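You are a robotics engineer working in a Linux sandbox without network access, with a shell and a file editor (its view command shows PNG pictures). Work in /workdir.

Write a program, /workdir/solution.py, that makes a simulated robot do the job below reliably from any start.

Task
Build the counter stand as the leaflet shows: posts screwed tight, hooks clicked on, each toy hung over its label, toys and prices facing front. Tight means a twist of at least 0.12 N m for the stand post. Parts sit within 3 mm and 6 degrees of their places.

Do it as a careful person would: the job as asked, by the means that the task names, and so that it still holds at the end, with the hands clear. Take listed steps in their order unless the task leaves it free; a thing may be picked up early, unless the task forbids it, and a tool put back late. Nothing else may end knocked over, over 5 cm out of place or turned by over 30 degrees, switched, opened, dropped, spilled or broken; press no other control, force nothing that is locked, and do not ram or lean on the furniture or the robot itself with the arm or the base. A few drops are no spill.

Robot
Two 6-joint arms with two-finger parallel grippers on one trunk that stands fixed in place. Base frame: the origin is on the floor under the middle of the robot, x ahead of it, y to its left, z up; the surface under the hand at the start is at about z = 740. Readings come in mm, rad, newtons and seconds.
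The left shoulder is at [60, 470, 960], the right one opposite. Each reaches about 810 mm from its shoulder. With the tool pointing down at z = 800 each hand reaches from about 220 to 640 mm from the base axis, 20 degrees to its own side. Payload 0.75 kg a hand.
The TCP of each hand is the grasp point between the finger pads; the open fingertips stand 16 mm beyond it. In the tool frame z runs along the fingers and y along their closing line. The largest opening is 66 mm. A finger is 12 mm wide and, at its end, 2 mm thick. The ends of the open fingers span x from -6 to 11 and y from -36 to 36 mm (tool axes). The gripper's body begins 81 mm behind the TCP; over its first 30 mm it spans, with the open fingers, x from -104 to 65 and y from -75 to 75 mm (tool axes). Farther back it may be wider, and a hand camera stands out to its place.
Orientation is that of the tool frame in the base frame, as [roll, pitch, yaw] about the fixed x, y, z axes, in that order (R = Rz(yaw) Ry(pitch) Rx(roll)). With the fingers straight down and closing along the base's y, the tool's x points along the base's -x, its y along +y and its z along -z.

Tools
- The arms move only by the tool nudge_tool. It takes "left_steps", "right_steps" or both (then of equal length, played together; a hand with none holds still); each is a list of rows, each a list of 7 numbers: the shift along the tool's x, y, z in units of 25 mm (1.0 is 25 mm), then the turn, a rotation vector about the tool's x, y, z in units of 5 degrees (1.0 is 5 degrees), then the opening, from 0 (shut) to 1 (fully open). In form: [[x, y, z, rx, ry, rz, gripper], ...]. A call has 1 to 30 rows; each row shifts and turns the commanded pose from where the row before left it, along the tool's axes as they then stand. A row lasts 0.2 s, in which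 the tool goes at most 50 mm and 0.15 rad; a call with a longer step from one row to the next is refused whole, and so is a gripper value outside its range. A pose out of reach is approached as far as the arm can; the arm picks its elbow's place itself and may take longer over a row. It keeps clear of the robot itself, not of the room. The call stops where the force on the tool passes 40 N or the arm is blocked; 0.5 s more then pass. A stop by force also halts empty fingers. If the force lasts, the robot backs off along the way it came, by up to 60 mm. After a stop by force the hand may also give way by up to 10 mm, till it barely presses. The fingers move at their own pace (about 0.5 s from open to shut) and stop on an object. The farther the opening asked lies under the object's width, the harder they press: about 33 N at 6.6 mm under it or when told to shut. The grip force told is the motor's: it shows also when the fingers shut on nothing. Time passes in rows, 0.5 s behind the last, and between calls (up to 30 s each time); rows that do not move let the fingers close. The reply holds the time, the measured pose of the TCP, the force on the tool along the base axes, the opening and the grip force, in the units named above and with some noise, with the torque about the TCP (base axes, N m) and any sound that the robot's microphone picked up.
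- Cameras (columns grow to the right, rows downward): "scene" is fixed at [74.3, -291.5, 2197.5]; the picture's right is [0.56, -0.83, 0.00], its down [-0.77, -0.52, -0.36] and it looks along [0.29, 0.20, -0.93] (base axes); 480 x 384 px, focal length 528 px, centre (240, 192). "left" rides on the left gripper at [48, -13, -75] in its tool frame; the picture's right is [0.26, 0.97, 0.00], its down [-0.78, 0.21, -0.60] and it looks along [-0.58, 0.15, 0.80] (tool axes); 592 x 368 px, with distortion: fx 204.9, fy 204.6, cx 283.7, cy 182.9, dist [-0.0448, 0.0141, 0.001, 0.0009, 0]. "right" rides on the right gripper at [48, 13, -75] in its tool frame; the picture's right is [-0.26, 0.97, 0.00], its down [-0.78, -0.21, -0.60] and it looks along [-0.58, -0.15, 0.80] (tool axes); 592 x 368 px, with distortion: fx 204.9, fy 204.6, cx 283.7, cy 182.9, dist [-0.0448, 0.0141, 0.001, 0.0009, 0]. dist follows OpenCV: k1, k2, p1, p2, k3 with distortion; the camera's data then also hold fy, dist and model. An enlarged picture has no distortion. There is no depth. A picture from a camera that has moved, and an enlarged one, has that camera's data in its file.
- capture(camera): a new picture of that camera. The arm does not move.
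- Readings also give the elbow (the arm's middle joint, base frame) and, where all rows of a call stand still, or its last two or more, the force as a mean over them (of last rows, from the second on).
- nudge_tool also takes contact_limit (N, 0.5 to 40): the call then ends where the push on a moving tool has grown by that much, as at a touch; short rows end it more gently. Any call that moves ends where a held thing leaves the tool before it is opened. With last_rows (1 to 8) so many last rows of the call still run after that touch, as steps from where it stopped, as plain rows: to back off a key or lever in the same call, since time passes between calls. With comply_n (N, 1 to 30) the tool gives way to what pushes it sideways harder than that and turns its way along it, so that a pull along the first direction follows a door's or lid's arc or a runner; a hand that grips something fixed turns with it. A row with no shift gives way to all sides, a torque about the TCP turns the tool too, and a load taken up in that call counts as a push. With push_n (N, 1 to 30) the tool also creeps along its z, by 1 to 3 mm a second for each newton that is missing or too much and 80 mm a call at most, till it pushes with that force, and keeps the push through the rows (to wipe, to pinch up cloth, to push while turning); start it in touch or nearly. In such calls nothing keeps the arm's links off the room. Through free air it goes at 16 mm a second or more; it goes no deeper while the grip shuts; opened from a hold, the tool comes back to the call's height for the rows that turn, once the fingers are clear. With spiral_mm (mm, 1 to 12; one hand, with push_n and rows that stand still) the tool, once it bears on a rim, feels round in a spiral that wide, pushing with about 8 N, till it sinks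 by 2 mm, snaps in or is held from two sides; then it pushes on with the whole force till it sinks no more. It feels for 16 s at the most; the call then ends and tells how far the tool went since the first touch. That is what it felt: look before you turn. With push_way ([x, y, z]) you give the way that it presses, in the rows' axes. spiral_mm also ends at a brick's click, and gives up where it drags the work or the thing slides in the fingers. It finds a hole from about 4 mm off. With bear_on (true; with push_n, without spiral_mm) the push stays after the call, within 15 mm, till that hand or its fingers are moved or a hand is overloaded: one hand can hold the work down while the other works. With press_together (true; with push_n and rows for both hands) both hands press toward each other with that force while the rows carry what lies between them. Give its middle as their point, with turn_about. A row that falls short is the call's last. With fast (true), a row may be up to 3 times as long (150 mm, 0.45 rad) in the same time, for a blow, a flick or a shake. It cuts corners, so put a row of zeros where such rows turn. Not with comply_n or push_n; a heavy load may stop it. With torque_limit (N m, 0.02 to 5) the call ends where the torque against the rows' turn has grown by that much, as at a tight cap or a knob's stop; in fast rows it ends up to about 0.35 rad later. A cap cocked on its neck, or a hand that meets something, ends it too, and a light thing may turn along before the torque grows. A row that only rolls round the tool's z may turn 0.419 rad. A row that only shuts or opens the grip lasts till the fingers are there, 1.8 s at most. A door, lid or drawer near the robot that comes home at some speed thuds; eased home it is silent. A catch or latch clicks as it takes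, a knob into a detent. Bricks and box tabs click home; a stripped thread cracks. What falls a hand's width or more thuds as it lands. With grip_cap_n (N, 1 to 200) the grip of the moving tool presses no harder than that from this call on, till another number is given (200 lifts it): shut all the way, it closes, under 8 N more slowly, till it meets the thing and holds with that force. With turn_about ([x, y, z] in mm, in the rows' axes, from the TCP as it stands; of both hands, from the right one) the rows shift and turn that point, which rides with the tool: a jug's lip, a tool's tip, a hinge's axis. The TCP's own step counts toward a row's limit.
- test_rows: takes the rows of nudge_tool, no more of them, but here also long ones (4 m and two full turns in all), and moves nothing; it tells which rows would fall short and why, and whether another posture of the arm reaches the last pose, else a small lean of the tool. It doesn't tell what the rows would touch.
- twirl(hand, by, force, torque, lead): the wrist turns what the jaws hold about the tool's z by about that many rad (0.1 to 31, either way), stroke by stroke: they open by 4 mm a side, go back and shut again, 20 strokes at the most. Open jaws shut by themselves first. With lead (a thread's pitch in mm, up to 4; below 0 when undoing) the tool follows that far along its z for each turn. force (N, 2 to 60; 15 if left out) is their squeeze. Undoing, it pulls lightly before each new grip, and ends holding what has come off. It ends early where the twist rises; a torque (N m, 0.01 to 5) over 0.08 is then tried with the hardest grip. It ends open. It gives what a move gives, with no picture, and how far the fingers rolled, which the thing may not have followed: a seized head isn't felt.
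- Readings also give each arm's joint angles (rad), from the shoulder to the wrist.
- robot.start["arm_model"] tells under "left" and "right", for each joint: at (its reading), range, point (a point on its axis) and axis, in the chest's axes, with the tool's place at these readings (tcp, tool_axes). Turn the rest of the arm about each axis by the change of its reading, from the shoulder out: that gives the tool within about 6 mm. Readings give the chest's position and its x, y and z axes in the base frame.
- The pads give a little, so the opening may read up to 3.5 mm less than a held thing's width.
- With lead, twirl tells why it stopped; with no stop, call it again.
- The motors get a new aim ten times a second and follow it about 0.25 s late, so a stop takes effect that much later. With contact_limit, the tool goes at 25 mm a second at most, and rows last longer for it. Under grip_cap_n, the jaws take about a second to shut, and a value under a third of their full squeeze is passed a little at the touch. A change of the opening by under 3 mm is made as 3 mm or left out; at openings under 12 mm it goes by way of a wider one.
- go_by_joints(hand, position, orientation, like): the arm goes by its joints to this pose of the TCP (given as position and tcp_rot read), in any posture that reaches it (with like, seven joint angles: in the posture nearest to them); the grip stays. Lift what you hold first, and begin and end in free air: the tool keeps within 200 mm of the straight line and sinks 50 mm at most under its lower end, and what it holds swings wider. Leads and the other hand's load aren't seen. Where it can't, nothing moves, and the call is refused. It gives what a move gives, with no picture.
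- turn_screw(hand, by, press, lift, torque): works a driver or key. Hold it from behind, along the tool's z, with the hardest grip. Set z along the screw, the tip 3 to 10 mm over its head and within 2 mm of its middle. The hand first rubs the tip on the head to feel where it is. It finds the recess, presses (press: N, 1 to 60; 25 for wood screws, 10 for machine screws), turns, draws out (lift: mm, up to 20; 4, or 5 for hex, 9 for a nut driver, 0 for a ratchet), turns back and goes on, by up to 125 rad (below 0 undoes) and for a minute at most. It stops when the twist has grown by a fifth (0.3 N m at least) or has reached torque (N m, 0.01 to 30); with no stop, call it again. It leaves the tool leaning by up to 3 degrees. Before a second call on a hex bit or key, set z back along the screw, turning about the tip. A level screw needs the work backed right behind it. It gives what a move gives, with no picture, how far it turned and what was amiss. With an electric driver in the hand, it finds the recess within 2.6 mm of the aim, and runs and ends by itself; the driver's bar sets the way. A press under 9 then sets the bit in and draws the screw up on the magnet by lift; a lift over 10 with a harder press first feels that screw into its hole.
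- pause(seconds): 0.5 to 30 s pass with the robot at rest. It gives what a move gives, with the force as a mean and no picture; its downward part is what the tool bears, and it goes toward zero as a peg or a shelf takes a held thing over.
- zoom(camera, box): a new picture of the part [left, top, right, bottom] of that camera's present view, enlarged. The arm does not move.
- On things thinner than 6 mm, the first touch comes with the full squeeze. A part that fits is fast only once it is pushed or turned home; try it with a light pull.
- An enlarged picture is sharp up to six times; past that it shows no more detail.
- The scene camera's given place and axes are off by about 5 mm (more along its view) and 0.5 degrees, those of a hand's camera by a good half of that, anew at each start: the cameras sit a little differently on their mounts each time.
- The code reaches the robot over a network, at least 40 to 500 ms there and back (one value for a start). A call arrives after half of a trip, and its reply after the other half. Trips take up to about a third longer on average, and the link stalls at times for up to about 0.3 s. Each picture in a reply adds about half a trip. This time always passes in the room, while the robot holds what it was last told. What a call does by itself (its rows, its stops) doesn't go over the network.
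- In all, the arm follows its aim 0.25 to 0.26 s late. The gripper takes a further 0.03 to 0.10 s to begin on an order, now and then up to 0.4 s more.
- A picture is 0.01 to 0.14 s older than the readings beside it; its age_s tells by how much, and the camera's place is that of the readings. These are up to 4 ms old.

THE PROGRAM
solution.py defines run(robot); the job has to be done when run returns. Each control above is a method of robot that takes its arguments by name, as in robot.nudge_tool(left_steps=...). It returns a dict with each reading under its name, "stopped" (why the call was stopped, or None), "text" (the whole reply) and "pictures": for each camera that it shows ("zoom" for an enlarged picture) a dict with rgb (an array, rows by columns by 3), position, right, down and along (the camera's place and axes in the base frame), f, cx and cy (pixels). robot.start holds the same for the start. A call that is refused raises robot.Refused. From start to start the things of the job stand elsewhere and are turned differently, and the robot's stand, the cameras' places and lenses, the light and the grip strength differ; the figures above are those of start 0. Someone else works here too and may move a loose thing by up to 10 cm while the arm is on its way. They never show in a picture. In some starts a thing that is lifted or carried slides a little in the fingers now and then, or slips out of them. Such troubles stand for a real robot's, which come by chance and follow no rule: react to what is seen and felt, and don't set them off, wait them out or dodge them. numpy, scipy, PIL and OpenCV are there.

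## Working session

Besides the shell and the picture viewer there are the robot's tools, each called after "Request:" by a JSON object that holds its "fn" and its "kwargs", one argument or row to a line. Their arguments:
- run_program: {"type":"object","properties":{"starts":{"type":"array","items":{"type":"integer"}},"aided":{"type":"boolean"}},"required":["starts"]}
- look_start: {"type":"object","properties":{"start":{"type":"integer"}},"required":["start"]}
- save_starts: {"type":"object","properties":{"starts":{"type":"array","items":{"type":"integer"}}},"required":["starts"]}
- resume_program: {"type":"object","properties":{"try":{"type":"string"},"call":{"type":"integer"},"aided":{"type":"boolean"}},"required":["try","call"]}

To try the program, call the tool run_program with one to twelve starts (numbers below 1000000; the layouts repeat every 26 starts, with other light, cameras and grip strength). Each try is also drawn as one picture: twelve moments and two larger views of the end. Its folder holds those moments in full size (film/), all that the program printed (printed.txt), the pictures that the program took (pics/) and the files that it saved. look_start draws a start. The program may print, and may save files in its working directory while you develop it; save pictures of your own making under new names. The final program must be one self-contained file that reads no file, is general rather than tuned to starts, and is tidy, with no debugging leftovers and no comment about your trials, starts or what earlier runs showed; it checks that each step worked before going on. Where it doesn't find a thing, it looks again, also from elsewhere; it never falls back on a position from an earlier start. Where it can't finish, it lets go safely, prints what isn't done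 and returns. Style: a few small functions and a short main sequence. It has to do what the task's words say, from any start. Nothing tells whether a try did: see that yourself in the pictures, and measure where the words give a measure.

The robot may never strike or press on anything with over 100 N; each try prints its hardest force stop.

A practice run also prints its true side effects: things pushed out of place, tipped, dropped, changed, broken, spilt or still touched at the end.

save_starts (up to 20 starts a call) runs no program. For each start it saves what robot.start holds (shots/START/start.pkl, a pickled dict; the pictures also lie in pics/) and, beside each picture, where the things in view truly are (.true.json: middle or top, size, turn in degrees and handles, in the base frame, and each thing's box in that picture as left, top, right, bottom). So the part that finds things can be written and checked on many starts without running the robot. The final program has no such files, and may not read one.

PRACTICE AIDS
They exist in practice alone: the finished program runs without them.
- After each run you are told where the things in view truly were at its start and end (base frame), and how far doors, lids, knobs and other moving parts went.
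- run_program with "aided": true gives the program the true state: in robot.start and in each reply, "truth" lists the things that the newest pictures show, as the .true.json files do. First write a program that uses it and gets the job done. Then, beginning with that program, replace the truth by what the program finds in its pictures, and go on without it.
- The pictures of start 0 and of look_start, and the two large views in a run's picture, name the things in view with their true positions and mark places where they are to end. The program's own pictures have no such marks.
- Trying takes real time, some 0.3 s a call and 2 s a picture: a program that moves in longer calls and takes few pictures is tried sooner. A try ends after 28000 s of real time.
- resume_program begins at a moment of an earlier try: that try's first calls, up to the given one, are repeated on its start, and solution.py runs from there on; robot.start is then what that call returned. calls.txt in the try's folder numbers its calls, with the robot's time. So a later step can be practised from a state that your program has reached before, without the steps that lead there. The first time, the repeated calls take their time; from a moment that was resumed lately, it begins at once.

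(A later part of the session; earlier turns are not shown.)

```bash
cd /workdir && cat src/60_* src/65_*
```

```text
# ------------------------------------------------------------------------------------------------------- the world

class World:
    """The robot and all that is known about the table."""

    def __init__(self, robot):
        self.robot, self.belief, self.heard = robot, Belief(), ""
        self.base, self.parts, self.bodies, self.wanted = None, [], [], set()
        self.arms = [Arm(self, side) for side in ("left", "right")]
        self.scene = Camera(self.belief, "scene", robot.start["pictures"]["scene"])

    def call(self, control, **arguments):
        try:
            reply = getattr(self.robot, control)(**arguments)
        except self.robot.Refused as refusal:
            raise Mishap(str(refusal)) from refusal
        if "left_position" in reply:
            self.heard += reply["text"]
            for arm in self.arms:
                arm.read(reply)
        return reply

    @property
    def stand(self):
        """The base and the parts that sit on it."""
        return [self.base, *(part for part in self.parts if part.parent is part.host)]

    def things(self, *without):
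        return [(body.shape, body.pose) for body in self.bodies if body.known and body not in without]

    def obstacles(self, arm, *without, alone=False):
        fixed = [(shape, np.eye(4)) for shape in (TABLE_TOP, *TRUNK, *WALLS)] + self.things(arm.held, *without)
        if heights := [body.shape.high[2] - body.shape.low[2] for body in self.wanted if not body.known]:
            fixed.append((UNEXPLORED, pose(max(heights) * Z)))
        return fixed if alone else fixed + arm.other.shapes()

    def screens(self, camera, *without):
        arms = [part for arm in self.arms for part in arm.shapes() if arm is not camera.arm or part[0] is not PALM]
        return [(shape, np.eye(4)) for shape in TRUNK] + self.things(*without) + arms

    def snap(self, camera, centre, radius):
        """An enlarged picture of what lies within `radius` of `centre`."""
        seen = apply(inv(camera.pose), centre)
        depth = max(seen[2], 10)
        share = np.clip(radius * camera.focal * norm(seen) / depth ** 2 / camera.size[1], 1 / 12, 1 / 2)
        half = camera.size * share
        return self.zoom(camera, np.clip(seen[:2] / depth * camera.focal + camera.centre, half, camera.size - half), half)

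    def zoom(self, camera, pixel, half):
        data = self.call("zoom", camera=camera.name, box=np.r_[pixel - half, pixel + half].tolist())["pictures"]["zoom"]
        if camera.arm:
            camera.arm.bend_to(camera_pose(data) @ inv(camera.told))
        return Picture(data)

    def match(self, camera, picture, body):
        """Fits a body to a fresh picture. Returns the fit, what may hide the body, and the news for the filter."""
        expected, cov, jacobian = body.seen_from(camera)
        about, back = adjoint(pose(body.shape.middle)), inv(camera.pose)
        cov = 1.5 * cov + about @ scatter(0.7, 0.25) @ about.T
        screens = [(KNUCKLES, body.pose)] if body.shape is FINGERTIPS else self.screens(camera, body)
        screens = [(shape, back @ placed) for shape, placed in screens]
        fit = picture.fit(body.shape, expected, cov, screens)
        return fit, screens, (jacobian, fit.weight, (fit.weight + inv(cov)) @ twist_of(inv(expected) @ fit.pose))

    def measure(self, camera, picture, body, least=0.5):
        """Whether the body shows in the picture where it should. If so, its pose is taken in."""
        fit, screens, news = self.match(camera, picture, body)
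        shows = fit.share >= least and fit.surprise < 30
        if shows:
            self.belief.update(*news)
            body.read_print(picture, fit.pose, screens)
        return shows

    def look(self, camera, centre, radius, *bodies):
        picture = self.snap(camera, centre, radius)
        return [self.measure(camera, picture, body) for body in bodies]

    def glimpse(self, body):
        """Whether any camera, from where it is, sees the body where it should be."""
        cameras = [camera for camera in (self.scene, *(arm.camera for arm in self.arms)) if camera.covers(body.middle)]
        return any(self.measure(camera, self.snap(camera, body.middle, body.shape.radius + 20), body, 0.58)
                   for camera in cameras)

    def holder(self, part):
        return next((arm for arm in self.arms if arm.held is part), None)

    def free_arm(self, place):
        """The empty arm that is nearest to a place."""
        return min(self.arms, key=lambda arm: (arm.held is not None, norm(arm.shoulder[:3, 3] - place)))

    def lookouts(self, arm, spots, wanted, distance):
        """Yields joint angles at which an arm's camera sees the spots, from about that direction and distance."""
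        centre, count = spots.mean(0), 2000
        ways = unit(unit(wanted) + RANDOM.normal(0, 1, (count, 3)) * RANDOM.random((count, 1)))
        distances = distance * np.exp(RANDOM.normal(0.15, 0.35, count))
        eyes, aside = centre + ways * distances[:, None], RANDOM.normal(-0.38 * X, (0.06, 0.13, 0), (count, 3))
        cameras = facing(eyes, -ways, RANDOM.normal(0, 1, (count, 3))) @ pose(turn=aside)
        joints = arm.solve(cameras @ inv(arm.camera.local))
        costs = 3 * norm(ways - unit(wanted), axis=1) + 2 * abs(np.log(distances / distance))
        order = np.argsort(costs + 0.4 * norm(joints - arm.joints, axis=1))
        order, obstacles = order[leeway(joints[order]) > 0.05], self.obstacles(arm)
        screens = [part for part in obstacles if part[0].distance(apply(inv(part[1]), spots)).min() > 7]
        for some in map(np.array, itertools.batched(order, 20)):
            for k in some[arm.room(joints[some], obstacles, WIDEST) > 28]:
                if hidden(spots, eyes[k], screens).mean() < 0.25:
                    yield joints[k]

    def view(self, arm, spots, wanted, distance):
        for joints in itertools.islice(self.lookouts(arm, np.atleast_2d(spots), wanted, distance), 3):
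            with contextlib.suppress(NoWay):
                arm.travel(joints)
                return arm.open_to(WIDEST)
        raise NoWay(f"the {arm.side} camera finds no place to look from")
# -------------------------------------------------------------------------------------------- searching the table

WORKPLACE = (200, -580), (830, 700)


def tiles(low, high, side):
    """The middles of tiles, at most so wide, that cover a stretch of the table."""
    return box(*(np.linspace(a, b, 1 + 2 * int(np.ceil((b - a) / side)))[1::2] for a, b in zip(low, high)), [TABLE])


class PlanView(Picture):
    """A stretch of the table as a camera would see it looking straight down, stitched at 1 mm a pixel."""

    def __init__(self, world, camera, low, high):
        self.pose, self.stretch = facing(camera.pose[:3, 3], -Z, -X), (low, high)
        low, high = np.subtract(low, (50, 130)), np.add(high, 130)
        size = (high - low)[::-1].astype(int)
        on_table = np.array([[0, -1, high[0]], [-1, 0, high[1]], [0, 0, TABLE], [0, 0, 1]])
        total = np.zeros((*size[::-1], 4), "f4")
        for spot in filter(camera.covers, tiles(low, high, 320)):
            picture = world.snap(camera, spot, 230)
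            weight = np.outer(*(np.hanning(count) for count in picture.size[::-1]))[..., None] ** 2
            lens = np.r_[np.c_[np.eye(2) * picture.focal, picture.centre], [Z]]
            total += cv2.warpPerspective(np.dstack([picture.rgb * weight, weight]).astype("f4"),
                                         lens @ inv(camera.pose)[:3] @ on_table, size,
                                         flags=cv2.WARP_INVERSE_MAP | cv2.INTER_LINEAR)
        x, y, z = np.r_[high, TABLE] - self.pose[:3, 3]
        super().__init__({"rgb": (total[..., :3] / (total[..., 3:] + 1e-20)).astype("u1"), "f": -z, "cx": y + 0.5,
                          "cy": x + 0.5})
        colour = np.log(cv2.GaussianBlur(self.rgb.astype("f4"), (0, 0), 0.8) + 8)
        self.taken = self.covered(world.screens(camera, *world.bodies)) | (total[..., 3] == 0)
        self.learn_colours(colour - colour.mean(2, keepdims=True))
        for thing in world.things():
            self.explain(*thing)

    def learn_colours(self, chroma):
        """Takes the commonest colour for the table's, and what lies beyond the table for hidden."""
        sample = RANDOM.choice(chroma[~self.taken], 1000)
        alike = norm(sample[:, None] - sample, axis=2) < 0.05
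        self.tint = 1.41 * norm(chroma - sample[alike[alike.sum(1).argmax()]].mean(0), axis=2)
        table = cv2.erode((self.tint < 0.09).astype("u1"), np.ones((7, 7)))
        self.taken |= cv2.fillConvexPoly(table, cv2.convexHull(cv2.findNonZero(table)), 1) == 0

    def covered(self, screens):
        """Which pixels the screens (shape, pose in the room) take up."""
        pixels = np.dstack(np.meshgrid(*((np.arange(n // 4) + 0.5) * n / (n // 4) - 0.5 for n in self.size)))
        points = apply(self.pose, np.insert(np.vstack(pixels) - self.centre, 2, self.focal, 1))
        mask = hidden(points, self.pose[:3, 3], screens, 4).reshape(pixels.shape[:2])
        return cv2.resize(mask.astype("f4"), self.size) > 0.4

    def likeness(self, shape):
        return (0.5 + np.minimum(self.tint - shape.tint[0], shape.tint[1] - self.tint) / 0.08).clip(0, 1)

    def explain(self, shape, placed):
        """Marks the pixels of a known thing, but not pale things that lie on a rack."""
        covered = self.covered([(shape, placed)])
        inner = cv2.erode(covered.astype("u1"), np.ones((17, 17))) * (shape in RACKS)
        self.taken |= covered & (self.tint > np.where(inner, WARM[0], PALE[0]))

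    def evidence(self, shape, scale):
        """The edge maps, followed by a map of what may be the shape and one of what may be something else."""
        inside = 255 * self.likeness(shape)
        layers = np.dstack([inside, 255 - inside, 0 * inside]).astype("u1")
        layers[self.taken] = 110, 230, 255
        layers = cv2.resize(layers, None, fx=1 / scale, fy=1 / scale, interpolation=cv2.INTER_AREA)
        inside, outside, _ = cv2.split(cv2.dilate(layers, np.ones((3, 3))))
        return np.r_[np.where(layers[..., 2] > 200, self.edges(scale) // 2 + 60, self.edges(scale)), [inside, outside]]

    def rate(self, windows, scale, shape, placed):
        """(score, pose) by the edges on a shape's outline and the colours on both sides of it."""
        eye = inv(placed)[:3, 3]
        points, ways = shape.outline(eye, 130 if scale > 1 else 250)
        beside = points + unit(np.cross(ways, points - eye)) * np.resize([-6, 1.4, 6, -1.4], (len(points), 1))
        on = shape.hides(2 * beside - eye, eye, 0)
        score, placed = self.slide(windows, scale, placed, (points, self.directions(placed, points, ways)),
                                   (beside[on], -2), (beside[~on], -1))
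        return score * min(0.45 + 2 * on.mean(), 1), placed

    def proposals(self, shape):
        """(score, pose in the view) of the shape in each way that it can rest, at its best place in each tile."""
        scale, results = int(np.clip(shape.radius / 40, 2, 6)), []
        maps = self.evidence(shape, scale)
        for rest in shape.rests:
            corners = apply(rest, np.vstack(shape.ends))
            side = np.clip(7 * scale * (self.focal / corners[:, 2].max() - 1), 50, 220)
            circle = 2 * np.pi / (len(shape.turns) if rest[2, 2] > 0.99 else 1)
            yaws = np.arange(0, circle, 2.5 * scale / norm(corners[:, :2], axis=1).max())
            windows = windows_on(maps, int(side / 2 / scale) + 2)
            results += [self.rate(windows, scale, shape, placed) for placed in
                        np.vstack(inv(self.pose) @ pose(tiles(*self.stretch, side), yaws[:, None, None] * Z) @ rest)]
        return sorted(results, key=lambda result: -result[0])

    def candidates(self, body, things, least):
        """Yields, for one place after another, the poses in which a body like this one may lie there."""
        shape, eye, back = body.shape, self.pose[:3, 3], inv(self.pose)
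        left = [(1, back @ placed @ slot) for rack, placed in things for slot in STOWED.get((rack, shape), ())]
        left += self.proposals(shape)
        screens = [(CARD, back @ pose(6 * Z) @ placed) for thing, placed in things if thing is CARD]
        for _ in range(20):
            if not left or left[0][0] < least:
                return
            places = self.project(apply(np.array([placed for _, placed in left]), shape.middle))
            near, best, poses = norm(places - places[0], axis=1) < shape.radius / 2.5, left[0][0], []
            for score, placed in itertools.compress(left, near):
                if score > 0.8 * best and len(poses) < 6 and all(shape.mismatch(placed, other) > 0.4 for other in poses):
                    poses.append(placed)
            stowed = best == 1
            left = left[1:] if stowed else list(itertools.compress(left, ~near))
            for _ in range(0 if stowed else 2):
                poses = [self.fit(shape, placed, body.doubt(self.pose @ placed, eye), screens).pose for placed in poses]
            windows = windows_on(self.evidence(shape, 1), 5 if stowed else 1)
            scores = [self.rate(windows, 1, shape, placed)[0] for placed in poses]
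            note('CAND', body.name, round(best, 2), np.round(scores, 2), apply(self.pose @ poses[0], shape.middle).round())  # DEV
            if max(scores) > (0.25 if stowed else least):
                yield [self.pose @ poses[k] for k in np.argsort(scores)[::-1]]


def confirm(world, body, poses, eye):
    """Looks closely, from two sides, whether a body lies in one of these poses."""
    shape, centre = body.shape, apply(poses[0], body.shape.middle)
    arm = world.free_arm(centre)
    arm.other.park()

    def merit(placed):
        body.put(None, placed, body.doubt(placed, eye))
        return world.match(arm.camera, picture, body)[0].merit

    body.looks, placed = Body.looks, poses[0]
    homeward, across = unit((arm.shoulder[:3, 3] - centre) * [1, 1, 0]), -arm.sign * Y
    for first in (True, False):
        normal = placed[:3, np.argmin(shape.high - shape.low)]
        across = -across if abs(normal[2]) > 0.8 else -np.sign(normal @ across) * unit(normal * [1, 1, 0])
        world.view(arm, centre, 0.4 * homeward + 1.4 * across + 2 * Z + normal[2] * normal, 150 + shape.radius)
        picture = world.snap(arm.camera, centre, shape.radius + 30)
        if first:
            placed = max(poses, key=merit) if len(poses) > 1 else placed
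            body.put(None, placed, body.doubt(placed, eye))
        if not world.measure(arm.camera, picture, body, 0.62 if shape is PRICE else 0.5):
            return False
    return shape is not CARD or body.looks.any()


def plan_views(world, near):
    """Yields views of the table: the scene camera's, and then those of the hands, beginning near a place."""
    for arm in world.arms:
        arm.park()
    yield PlanView(world, world.scene, *WORKPLACE)
    for spot in sorted(tiles(*WORKPLACE, 330), key=lambda spot: norm(spot - near)):
        arm = world.free_arm(spot)
        arm.other.park()
        with contextlib.suppress(NoWay):
            world.view(arm, spot, (-0.3, 0, 1), 430)
            yield PlanView(world, arm.camera, spot[:2] - 190, spot[:2] + 190)


def spot_in(world, view, bodies, least):
    """Looks in a plan view for some bodies of the same shape."""
    for poses in view.candidates(bodies[0], world.things(), least):
        with contextlib.suppress(NoWay):
            bodies[0].known = confirm(world, bodies[0], poses, view.pose[:3, 3])
        note('CONFIRM', bodies[0].name, bodies[0].known, bodies[0].middle)  # DEV
        if bodies[0].known:
            view.explain(bodies[0].shape, bodies.pop(0).pose)
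        if not bodies:
            return


def find(world, bodies):
    """Searches the table for the bodies. Till they are found, the hands keep higher than they may stand."""
    for body in bodies:
        body.known = False
    world.wanted.update(bodies)
    try:
        for view in plan_views(world, bodies[0].middle):
            keep_plan(world, view)  # DEV
            for least, shape in itertools.product((0.53, 0.34), dict.fromkeys(body.shape for body in bodies)):
                if missing := [body for body in bodies if body.shape is shape and not body.known]:
                    spot_in(world, view, missing, least - 0.15 if shape in (LEAFLET, BAR, *RACKS) else least)
            if all(body.known for body in bodies):
                return True
        return False
    finally:
        world.wanted -= set(bodies)


def locate_base(world):
    world.base.loosen(scatter((3, 3, 0), (0, 0, 1)))
    if not (world.base.known and world.glimpse(world.base) or find(world, [world.base])):
        raise Mishap("the base is nowhere to be seen")


def calibrate(world, distance, ways):
    """Lets each hand look at the base from these directions, and at its own fingertips."""
    base = world.base
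    for arm in world.arms:
        arm.other.park()
        for way in ways:
            with contextlib.suppress(NoWay):
                world.view(arm, apply(base.pose, box(both(100), both(40), [30])), np.multiply(way, [1, arm.sign, 1]), distance)
                world.look(arm.camera, base.middle, 70 + 0.4 * distance, base)
        world.measure(arm.camera, world.snap(arm.camera, arm.tool.pose[:3, 3], 45), arm.tips, 0.4)
    world.arms[1].park()
    world.look(world.scene, base.middle, 220, base)
```

```bash
cd /workdir && cat src/70_* src/80_*
```

```text
# ------------------------------------------------------------------------------------------- how parts are handled

BACK = pose(-45 * Z)


def pinches(point, closing, ahead, tilts, width, cost=0.0, depth=8.0):
    """Grips (tool pose, width, cost) whose tips reach `depth` mm past a point, tilted about the closing line."""
    return [(facing(point, apply(pose(turn=tilt * DEG * closing), ahead), side * closing)
             @ pose((-3.5, 0, depth - 15.5)), width, cost) for tilt in tilts for side in both(1)]


def opening_for(width):
    return np.minimum(width + 13, WIDEST)


class Kind:
    """A sort of part: its grips, its `way` into its seat, and the `spots` that meet the seat within `slack`."""

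    def __init__(self, shape, grips, way, spots, slack=4.5, leans=(0,)):
        self.shape, self.balls, self.way, self.spots = shape, shape.balls(9), way, np.array(spots, float)
        self.turns, self.slack, self.leans = shape.turns, slack, np.array(leans) * DEG
        tools, widths, costs = (np.array(column) for column in zip(*grips))
        hands = moved(tools @ pose(-Z * [[[0]], [[15]], [[30]]]), hand_balls(opening_for(widths)))
        kept = clearance(hands, [(shape, np.eye(4))]).min(0) > 1.5
        self.grips, self.widths, self.costs = self.turns[:, None] @ tools[kept], widths[kept], costs[kept]

    def handover_costs(self, grip, width):
        """For each grip of a second hand, how near it comes to the hand that has the given grip."""
        giver = [part for back in (0, 20, 45) for part in hand_shapes(grip @ pose(-back * Z), opening_for(width))]
        hands = moved(np.array([self.grips, self.grips @ pose(-25 * Z)]), hand_balls(opening_for(self.widths)))
        gaps = clearance(hands, giver + hand_shapes(grip, width), 16).min(0)
        return np.where(gaps > 5, 6 - gaps / 8 + self.costs, np.inf)

    def handovers(self):
        return np.array([self.handover_costs(*grip).min(0) for grip in zip(self.grips[0], self.widths)])


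class Part(Body):
    """A body that belongs at the pose `seat` of another body, its `host`, once its `mates` are in place."""
    propped = 9.0

    def __init__(self, belief, name, kind, host, seat, mates=()):
        super().__init__(belief, name, kind.shape)
        self.kind, self.host, self.seat, self.other_mates = kind, host, seat, mates
        self.done, self.tries = False, 0

    @property
    def mates(self):
        return self.other_mates or [self.host]

    def way(self, run_up=0):
        """The poses by which the part goes into its seat, after one that lies `run_up` mm before them."""
        steps = self.kind.way
        if run_up:
            steps = np.array([pose(run_up * unit(steps[0, :3, 3] - steps[1, :3, 3])) @ steps[0], *steps])
        return self.host.pose @ steps @ self.seat

    def offset(self, goal):
        """How far the spots that meet the seat lie from where they would be in the given pose."""
        spots = self.kind.spots
        return norm(apply(goal @ self.kind.turns, spots) - apply(self.pose, spots), axis=2).max(1).min()

    def sits(self):
        seat = self.host.pose @ self.seat
        tilt = norm(seat[:3, 2] - self.pose[:3, 2]) if self.shape is POST else self.shape.mismatch(seat, self.pose)
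        note('SITS', self.name, misfit(self))  # DEV
        return self.offset(seat) < self.kind.slack and tilt < 6 * DEG

    def read_print(self, picture, placed, screens):
        """Adds up how the part looks, for each flip that keeps its outline and each design, and takes the best flip."""
        middle, read = self.shape.middle * Z, {CARD: read_card, PRICE: read_price}.get(self.shape)
        side = unit(inv(placed)[:3, 3] - middle)[1]
        if read and abs(side) > 0.25:
            rgb, shows = face_in(picture, self.shape, placed, screens)
            scores = np.array([read(rgb[::up, ::up], shows[::up, ::up], front == (side < 0))
                               for up in (1, -1) for front in (True, False)])
            if scores.max() > 0.3 and shows.mean() > 0.35:
                looks = self.looks + scores * shows.mean()
                flip = looks.max(1).argmax()
                note('  PRINT', self.name, flip, scores[flip])  # DEV
                self.looks = looks[np.arange(4) ^ flip]
                self.relabel(pose(middle, np.pi * [0 * X, Z, Y, X][flip]) @ pose(-middle))


def post_grips():
    for z, width, cost in ((50, 20, 0.5), (120, 20, 0), (185, 12, 2)):
        yield from pinches(z * Z, Y, X, (-30, 0, 20, 35, 50, 60), width, cost, 12)
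    yield from pinches(13 * Z, Y, X, (30, 36, 42), 28, 4, 6)


def bar_grips():
    for x in (-85, -42, -18, 0, 18, 42, 85):
        yield from pinches((x, -11.75, 12), Y, -Z, (-45, -38, -20, 0, 20, 38, 45), 3.5, abs(x) / 30, 7)
    for x, side in itertools.product((-85, -42, 0, 42, 85), both(1)):
        yield from pinches((x, -11.75, 11), Z, side * Y, (-35, 0, 35), 22, 1 + abs(x) / 60)


def header_grips():
    for x in range(-100, 101, 25):
        yield from pinches((x, 0, 48), Y, -Z, (0, 20, 32, 42), 4, abs(x) / 30, 13)
    for x in (-50, 0, 50):
        yield from pinches((x, 0, 30), Z, Y, (-35, 0, 35), 60, 4, 6)


def hook_grips():
    for roll in range(-100, 101, 25):
        closing, ahead = apply(pose(turn=roll * DEG * Y), [X, -Z])
        for y in (-30, -56):
            yield from pinches((0, y, 11.8), closing, ahead, (-40, -20, 0, 20, 40), 3, abs(roll) / 100 - y / 60, 7)
    yield from pinches((0, -81.3, 22), Y, -Z, (-90, -45, 0, 45, 90), 2.7, 2, 5)
    yield from pinches((0, 0, -6), X, -Z, range(-180, 1, 30), 24, 1, 6)


def card_grips():
    for side in both(1):
        for x, z, tilts, cost in ((26, 47, range(-15, 106, 15), 0), (26, 32, (60, 90, 120), 0),
                                  (30, -49, range(75, 196, 30), 1)):
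            yield from pinches((side * x, 0, z), side * Y, -Z, tilts, 1.6, cost, 7 - 2 * cost)
    yield from pinches((0, -12, -13), X, Y, (-40, 0, 40), 46, 4, 7)


def price_grips():
    for x in (-15, 0, 15):
        yield from pinches((x, 0, 15), Y, -Z, range(-100, 101, 20), 11, abs(x) / 15, 7)
    yield from pinches((0, 0, 15), X, -Z, range(-180, 180, 30), 52, 1.5, 3)


def drop_way(*heights):
    return pose(np.outer(heights, Z))


POSTS = Kind(POST, post_grips(), drop_way(17, 1), [(0, 0, 0)], 8)
BARS = Kind(BAR, bar_grips(), drop_way(82, 62, 30, 0), [(x, 0, 0) for x in STUDS])
HEADERS = Kind(HEADER, header_grips(), drop_way(31, 8, 0), [(x, 0, 0) for x in STUDS])
HOOKS = Kind(HOOK, hook_grips(), drop_way(26, 0), [(0, 0, -15)])
PRICES = Kind(PRICE, price_grips(), drop_way(20, -1), [(0, 0, 0)])
CARDS = Kind(CARD, card_grips(), pose([(0, -46, 8), (0, -38, 8), (0, -24, 3), (0, 0, 2)]), [(0, 0, 43)],
             leans=(0, -20, 20, -35, 35, -45, 45))
# --------------------------------------------------------------------------------- picking, handing over, setting in

NUDGE = scatter((1.5, 1.5, 0), (0, 0, 0.4))


def compass(count):
    """Level unit vectors all round."""
    return apply(pose(turn=np.arange(count)[:, None] * 2 * np.pi / count * Z), X)


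def pick_costs(arm, part):
    """The cost of each grip on a part that lies on the table, by lean, turn and grip, and the tool poses."""
    kind = part.kind
    leans = pose(8 * Z, kind.leans[:, None, None, None] * X) @ pose(-8 * Z)
    tools = part.pose @ kind.grips @ leans
    openings = opening_for(kind.widths + 16 * abs(kind.leans)[:, None, None])
    costs = arm.effort([tools @ BACK, tools @ pose(-20 * Z), tools, pose(40 * Z) @ tools],
                       arm.world.obstacles(arm, part, alone=True), openings)
    return costs + kind.costs + 2 * abs(kind.leans)[:, None, None], tools


def seat_costs(arm, part, grips, widths, least=0.8):
    """The cost of setting a part into its seat with each of some grips."""
    tools, obstacles = [step @ grips for step in part.way(25)], arm.world.obstacles(arm, part, alone=True)
    return arm.effort(tools + [tools[-1] @ BACK], obstacles, opening_for(widths), least)


def costs_to_go(world, part):
    """For each arm and grip, the least cost of getting the part into its seat, by handovers if need be."""
    kind = part.kind
    costs = {arm: seat_costs(arm, part, kind.grips, kind.widths).min(0) + kind.costs for arm in world.arms}
    for _ in range(3):
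        costs = {arm: np.minimum(costs[arm], (kind.handovers + costs[arm.other]).min(1)) for arm in world.arms}
    return costs


def reach_for(arm, body, grip, opening):
    """Brings the open fingers round a body, looking on the way whether it is still there."""
    world = arm.world
    arm.open_to(opening)
    arm.travel(arm.solve(body.pose @ grip @ BACK))
    body.loosen(NUDGE, pose(body.middle))
    for back in (45, 18):
        arm.settle(body.pose @ grip @ pose(-back * Z), within=back / 12)
        if not (world.look(arm.camera, (body.pose @ grip)[:3, 3], 75, body)[0] or world.glimpse(body)):
            body.known = body is arm.other.held
            raise Mishap(f"the {body.name} is not where it was")
    arm.settle(body.pose @ grip, within=1.8)


def close_on(arm, part, grip, width):
    arm.grip(0)
    note('GRIP', part.name, width, arm.width, arm.squeeze)  # DEV
    if not max(width - 3.5, 0.25) < arm.width < width + 7:
        part.known = part is arm.other.held
        let_go(arm, width)
        raise Mishap(f"the fingers missed the {part.name}")
    part.put(arm.tool, inv(grip), scatter((2.5, 1, 2.5), (3, 4, 3)), arm.tool.pose)
    arm.held = part


def let_go(arm, width=0):
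    arm.held = None
    arm.grip(opening_for(max(width, arm.width + 1)))
    arm.glide(arm.tool.pose @ BACK, free=False)


def lift(arm, part):
    """Takes a part clear: back out of its seat, out from under what leans on it, or else straight up."""
    world, shift = arm.world, 40 * Z
    others = [(other.shape, other.pose) for other in world.parts if other.known and other is not part]
    if min(map(part.offset, part.way())) < 20:
        for step in part.way(10)[-2::-1]:
            if part.offset(part.way()[-1]) < norm((step - part.way()[-1])[:3, 3]):
                arm.glide(pose((step - part.pose)[:3, 3]) @ arm.tool.pose, 8, free=False)
        return
    if clearance(moved(drop_way(12, 18, 24, 30) @ part.pose, part.kind.balls), others).min() < -2:
        shifts = np.linspace(0.2, 1, 9)[:, None, None] * (75 * compass(16) + 10 * Z)
        gaps = clearance(moved(pose(shifts) @ part.pose, part.kind.balls), world.things(part), 10)
        costs = arm.effort(pose(shifts) @ arm.tool.pose, world.obstacles(arm), arm.width) - gaps.sum(0)
        note('PULL', costs)  # DEV
        if costs.min() < np.inf:
            arm.glide(pose(shifts[-1, costs.argmin()]) @ arm.tool.pose, 8, free=False)
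    arm.glide(pose(shift) @ arm.tool.pose, free=False)


def pick(world, part):
    kind, later = part.kind, costs_to_go(world, part)
    costs, tools = zip(*(pick_costs(arm, part) for arm in world.arms))
    costs = np.array([cost + later[arm] for cost, arm in zip(costs, world.arms)])
    side, lean, turn, grip = np.unravel_index((costs + part.tries * RANDOM.random(costs.shape)).argmin(), costs.shape)
    note('PICK', part.name, side, lean, turn, grip, costs.min().round(1), later[world.arms[side]][grip].round(1), np.isfinite(costs).sum())  # DEV
    if costs.min() == np.inf:
        raise NoWay(f"no hand gets at the {part.name}")
    arm, angle, width = world.arms[side], kind.leans[lean], kind.widths[grip]
    arm.other.park()
    reach_for(arm, part, inv(part.pose) @ tools[side][lean, turn, grip], opening_for(width + 16 * abs(angle)))
    if angle:
        arm.glide(arm.tool.pose @ pose(50 * abs(angle) * np.sign(arm.tool.pose[2, 1]) * Y))
    close_on(arm, part, kind.grips[turn, grip], width)
    lift(arm, part)
    return arm


def meeting(giver, part, grip, width):
    """The giver's joint angles at which the other hand best takes the part with this grip, and the cost."""
    taker, count = giver.other, 2500
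    places = RANDOM.uniform((300, -160, 860), (520, 160, 1120), (count, 3))
    gives = facing(places, RANDOM.normal((0.3, -giver.sign, -0.3), 0.6, (count, 3)), RANDOM.normal(0, 1, (count, 3)))
    takes = gives @ part.local @ grip
    ease = np.minimum(leeway(giver.solve(gives)), leeway(taker.solve(takes)))
    gives, takes = (tools[np.argsort(-ease)[:250]] for tools in (gives, takes))
    obstacles = giver.world.obstacles(giver, alone=True)
    costs = giver.effort([gives, gives @ BACK], obstacles, giver.width, 22) + gives[:, 2, 3] / 100
    costs += taker.effort([takes, takes @ BACK], obstacles, width, 22)
    costs += np.where(clearance(moved(gives, giver.load()), obstacles) > 22, 0, np.inf)
    costs += norm(giver.solve(gives) - giver.joints, axis=1) / 4
    return giver.solve(gives[costs.argmin()]), costs.min()


def hand_over(giver, part):
    world, taker, kind = giver.world, giver.other, part.kind
    costs = kind.handover_costs(inv(part.local), giver.width) + costs_to_go(world, part)[taker]
    options = []
    for turn, grip in zip(*np.unravel_index(np.argsort(costs, axis=None)[:12], costs.shape)):
        joints, cost = meeting(giver, part, kind.grips[turn, grip], kind.widths[grip])
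        options.append((cost + costs[turn, grip], joints, kind.grips[turn, grip], kind.widths[grip]))
    cost, joints, grip, width = min(options, key=lambda option: option[0])
    note('HANDOVER', part.name, costs.min().round(1), np.array([o[0] for o in options]).round(), grip[:3, 3], grip[:3, 2])  # DEV
    if cost == np.inf:
        raise NoWay(f"the {part.name} cannot be handed over")
    taker.park()
    giver.travel(joints)
    examine(giver, part, [part.middle], -(part.pose @ grip)[:3, 2])
    reach_for(taker, part, grip, opening_for(width))
    close_on(taker, part, inv(part.pose) @ taker.tool.pose, width)
    let_go(giver)
    return taker


def examine(arm, part, spots, way):
    """Measures how a part, which may have slid, lies in the fingers."""
    world = arm.world
    for looseness in (1, 3, 9):
        part.loosen(looseness * scatter((3, 0.3, 3), (1, 6, 1)), arm.tool.pose)
        world.view(arm.other, np.array(spots), way, 120 + part.shape.radius)
        if any([world.look(hand.camera, part.middle, part.shape.radius + 25, part)[0] for hand in (arm.other, arm)]):
            return
        way = unit(way) + RANDOM.normal(0, 0.5, 3)
    put_down(arm, part)
    raise Mishap(f"the {part.name} does not show in the fingers")


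def put_down(arm, part):
    """Lays a part on a free spot of the table, as nearly as may be in a way that it can rest."""
    count, obstacles = 3000, arm.world.obstacles(arm, alone=True)
    tilts = RANDOM.normal(0, (1, 1, 0), (count, 3)) * RANDOM.random((count, 1))
    places = pose(RANDOM.uniform((300, -450, 0), (750, 550, 0), (count, 3)), RANDOM.uniform(0, 7, (count, 1)) * Z)
    places = places @ pose(turn=tilts) @ RANDOM.choice(part.shape.rests, count)
    places[:, 2, 3] += TABLE + 5 - apply(places, part.kind.balls[:, :3])[..., 2].min(1)
    tools = places @ inv(part.local)
    costs = arm.effort([pose(50 * Z) @ tools, tools, tools @ BACK], obstacles, WIDEST, 5) + 10 * norm(tilts, axis=1)
    costs -= clearance(moved(places, part.kind.balls[::4]), arm.world.things(part), 60) / 3
    if costs.min() == np.inf:
        raise NoWay(f"there is no room to put the {part.name} down")
    arm.other.park()
    arm.travel(arm.solve(pose(50 * Z) @ tools[costs.argmin()]))
    arm.glide(tools[costs.argmin()], 6, free=False)
    part.hang_on(None)
    part.known = False
    let_go(arm)


def carry_to_seat(arm, part):
    """Brings a held part before its seat, by handovers if need be. Returns the arm that then holds it."""
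    world, turns = arm.world, part.kind.turns
    for _ in range(6):
        costs = seat_costs(arm, part, turns @ inv(part.local), arm.width, -1)
        note('SEAT', costs.min().round(1))  # DEV
        if costs.min() == np.inf:
            arm = hand_over(arm, part)
            continue
        part.relabel(inv(turns[costs.argmin()]))
        arm.other.park()
        arm.travel(arm.solve(part.way(25)[0] @ inv(part.local)))
        examine(arm, part, apply(part.way()[0], part.kind.spots), [0, -0.7 * arm.sign, 0.4] - world.base.pose[:3, 1])
        if seat_costs(arm, part, inv(part.local)[None], arm.width, -1) < np.inf:
            return arm
    raise Mishap(f"no grip gets the {part.name} to its seat")


def line_up(arm, part):
    """Brings a held part, by sight, to where its way into the seat begins."""
    world, spots = arm.world, part.kind.spots
    world.base.loosen(NUDGE)
    if not world.glimpse(world.base):
        raise Mishap("the base is not where it was")
    for cameras in ([arm.other.camera, world.scene], [arm.other.camera, arm.camera, world.scene]):
        for spot, camera in itertools.product(apply(part.way()[0], spots), cameras):
            world.look(camera, spot, 70, part, *part.mates)
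        arm.settle(part.way()[0] @ inv(part.local), apply(part.local, spots))


def slide_in(arm, part):
    """Slides a part home and lets it go. If it jams, it is drawn back."""
    world = arm.world
    for step in range(1, len(part.kind.way)):
        arm.glide(part.way()[step] @ inv(part.local), 5, free=False)
        part.loosen(scatter((3, 0.3, 3), (1, 3, 1)), arm.tool.pose)
        world.base.loosen(NUDGE / 4)
        for camera in (arm.other.camera, arm.camera):
            world.look(camera, part.middle, part.shape.radius + 25, part, *part.mates)
        note('STEP', misfit(part), arm.force)  # DEV
        if part.offset(part.way()[step]) > 8.5:
            lift(arm, part)
            raise Mishap(f"the {part.name} jams")
    part.hang_on(part.host)
    let_go(arm)


def check_seated(world, part):
    """Looks, from several sides if need be, whether a part sits in its seat."""
    radius = part.shape.radius
    for way in (None, (0.5, -1, 0.5), (-0.5, -1, 0.7), (0, -1, 0.3)):
        part.loosen(scatter(2, 100 / radius), pose(part.middle))
        world.base.loosen(NUDGE)
        if way:
            arm = world.free_arm(part.middle)
            arm.other.park()
            world.view(arm, part.middle, world.base.pose[:3, :3] @ way, 140 + radius)
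        seen = [world.look(arm.camera, part.middle, radius + 40, *part.mates, part)[-1] for arm in world.arms
                if arm.camera.covers(part.middle) and norm(arm.camera.pose[:3, 3] - part.middle) < 300 + radius]
        if any(seen) and part.sits():
            return
    part.hang_on(None)
    part.known, part.done = any(seen), False
    raise Mishap(f"the {part.name} does not sit in its seat")
```

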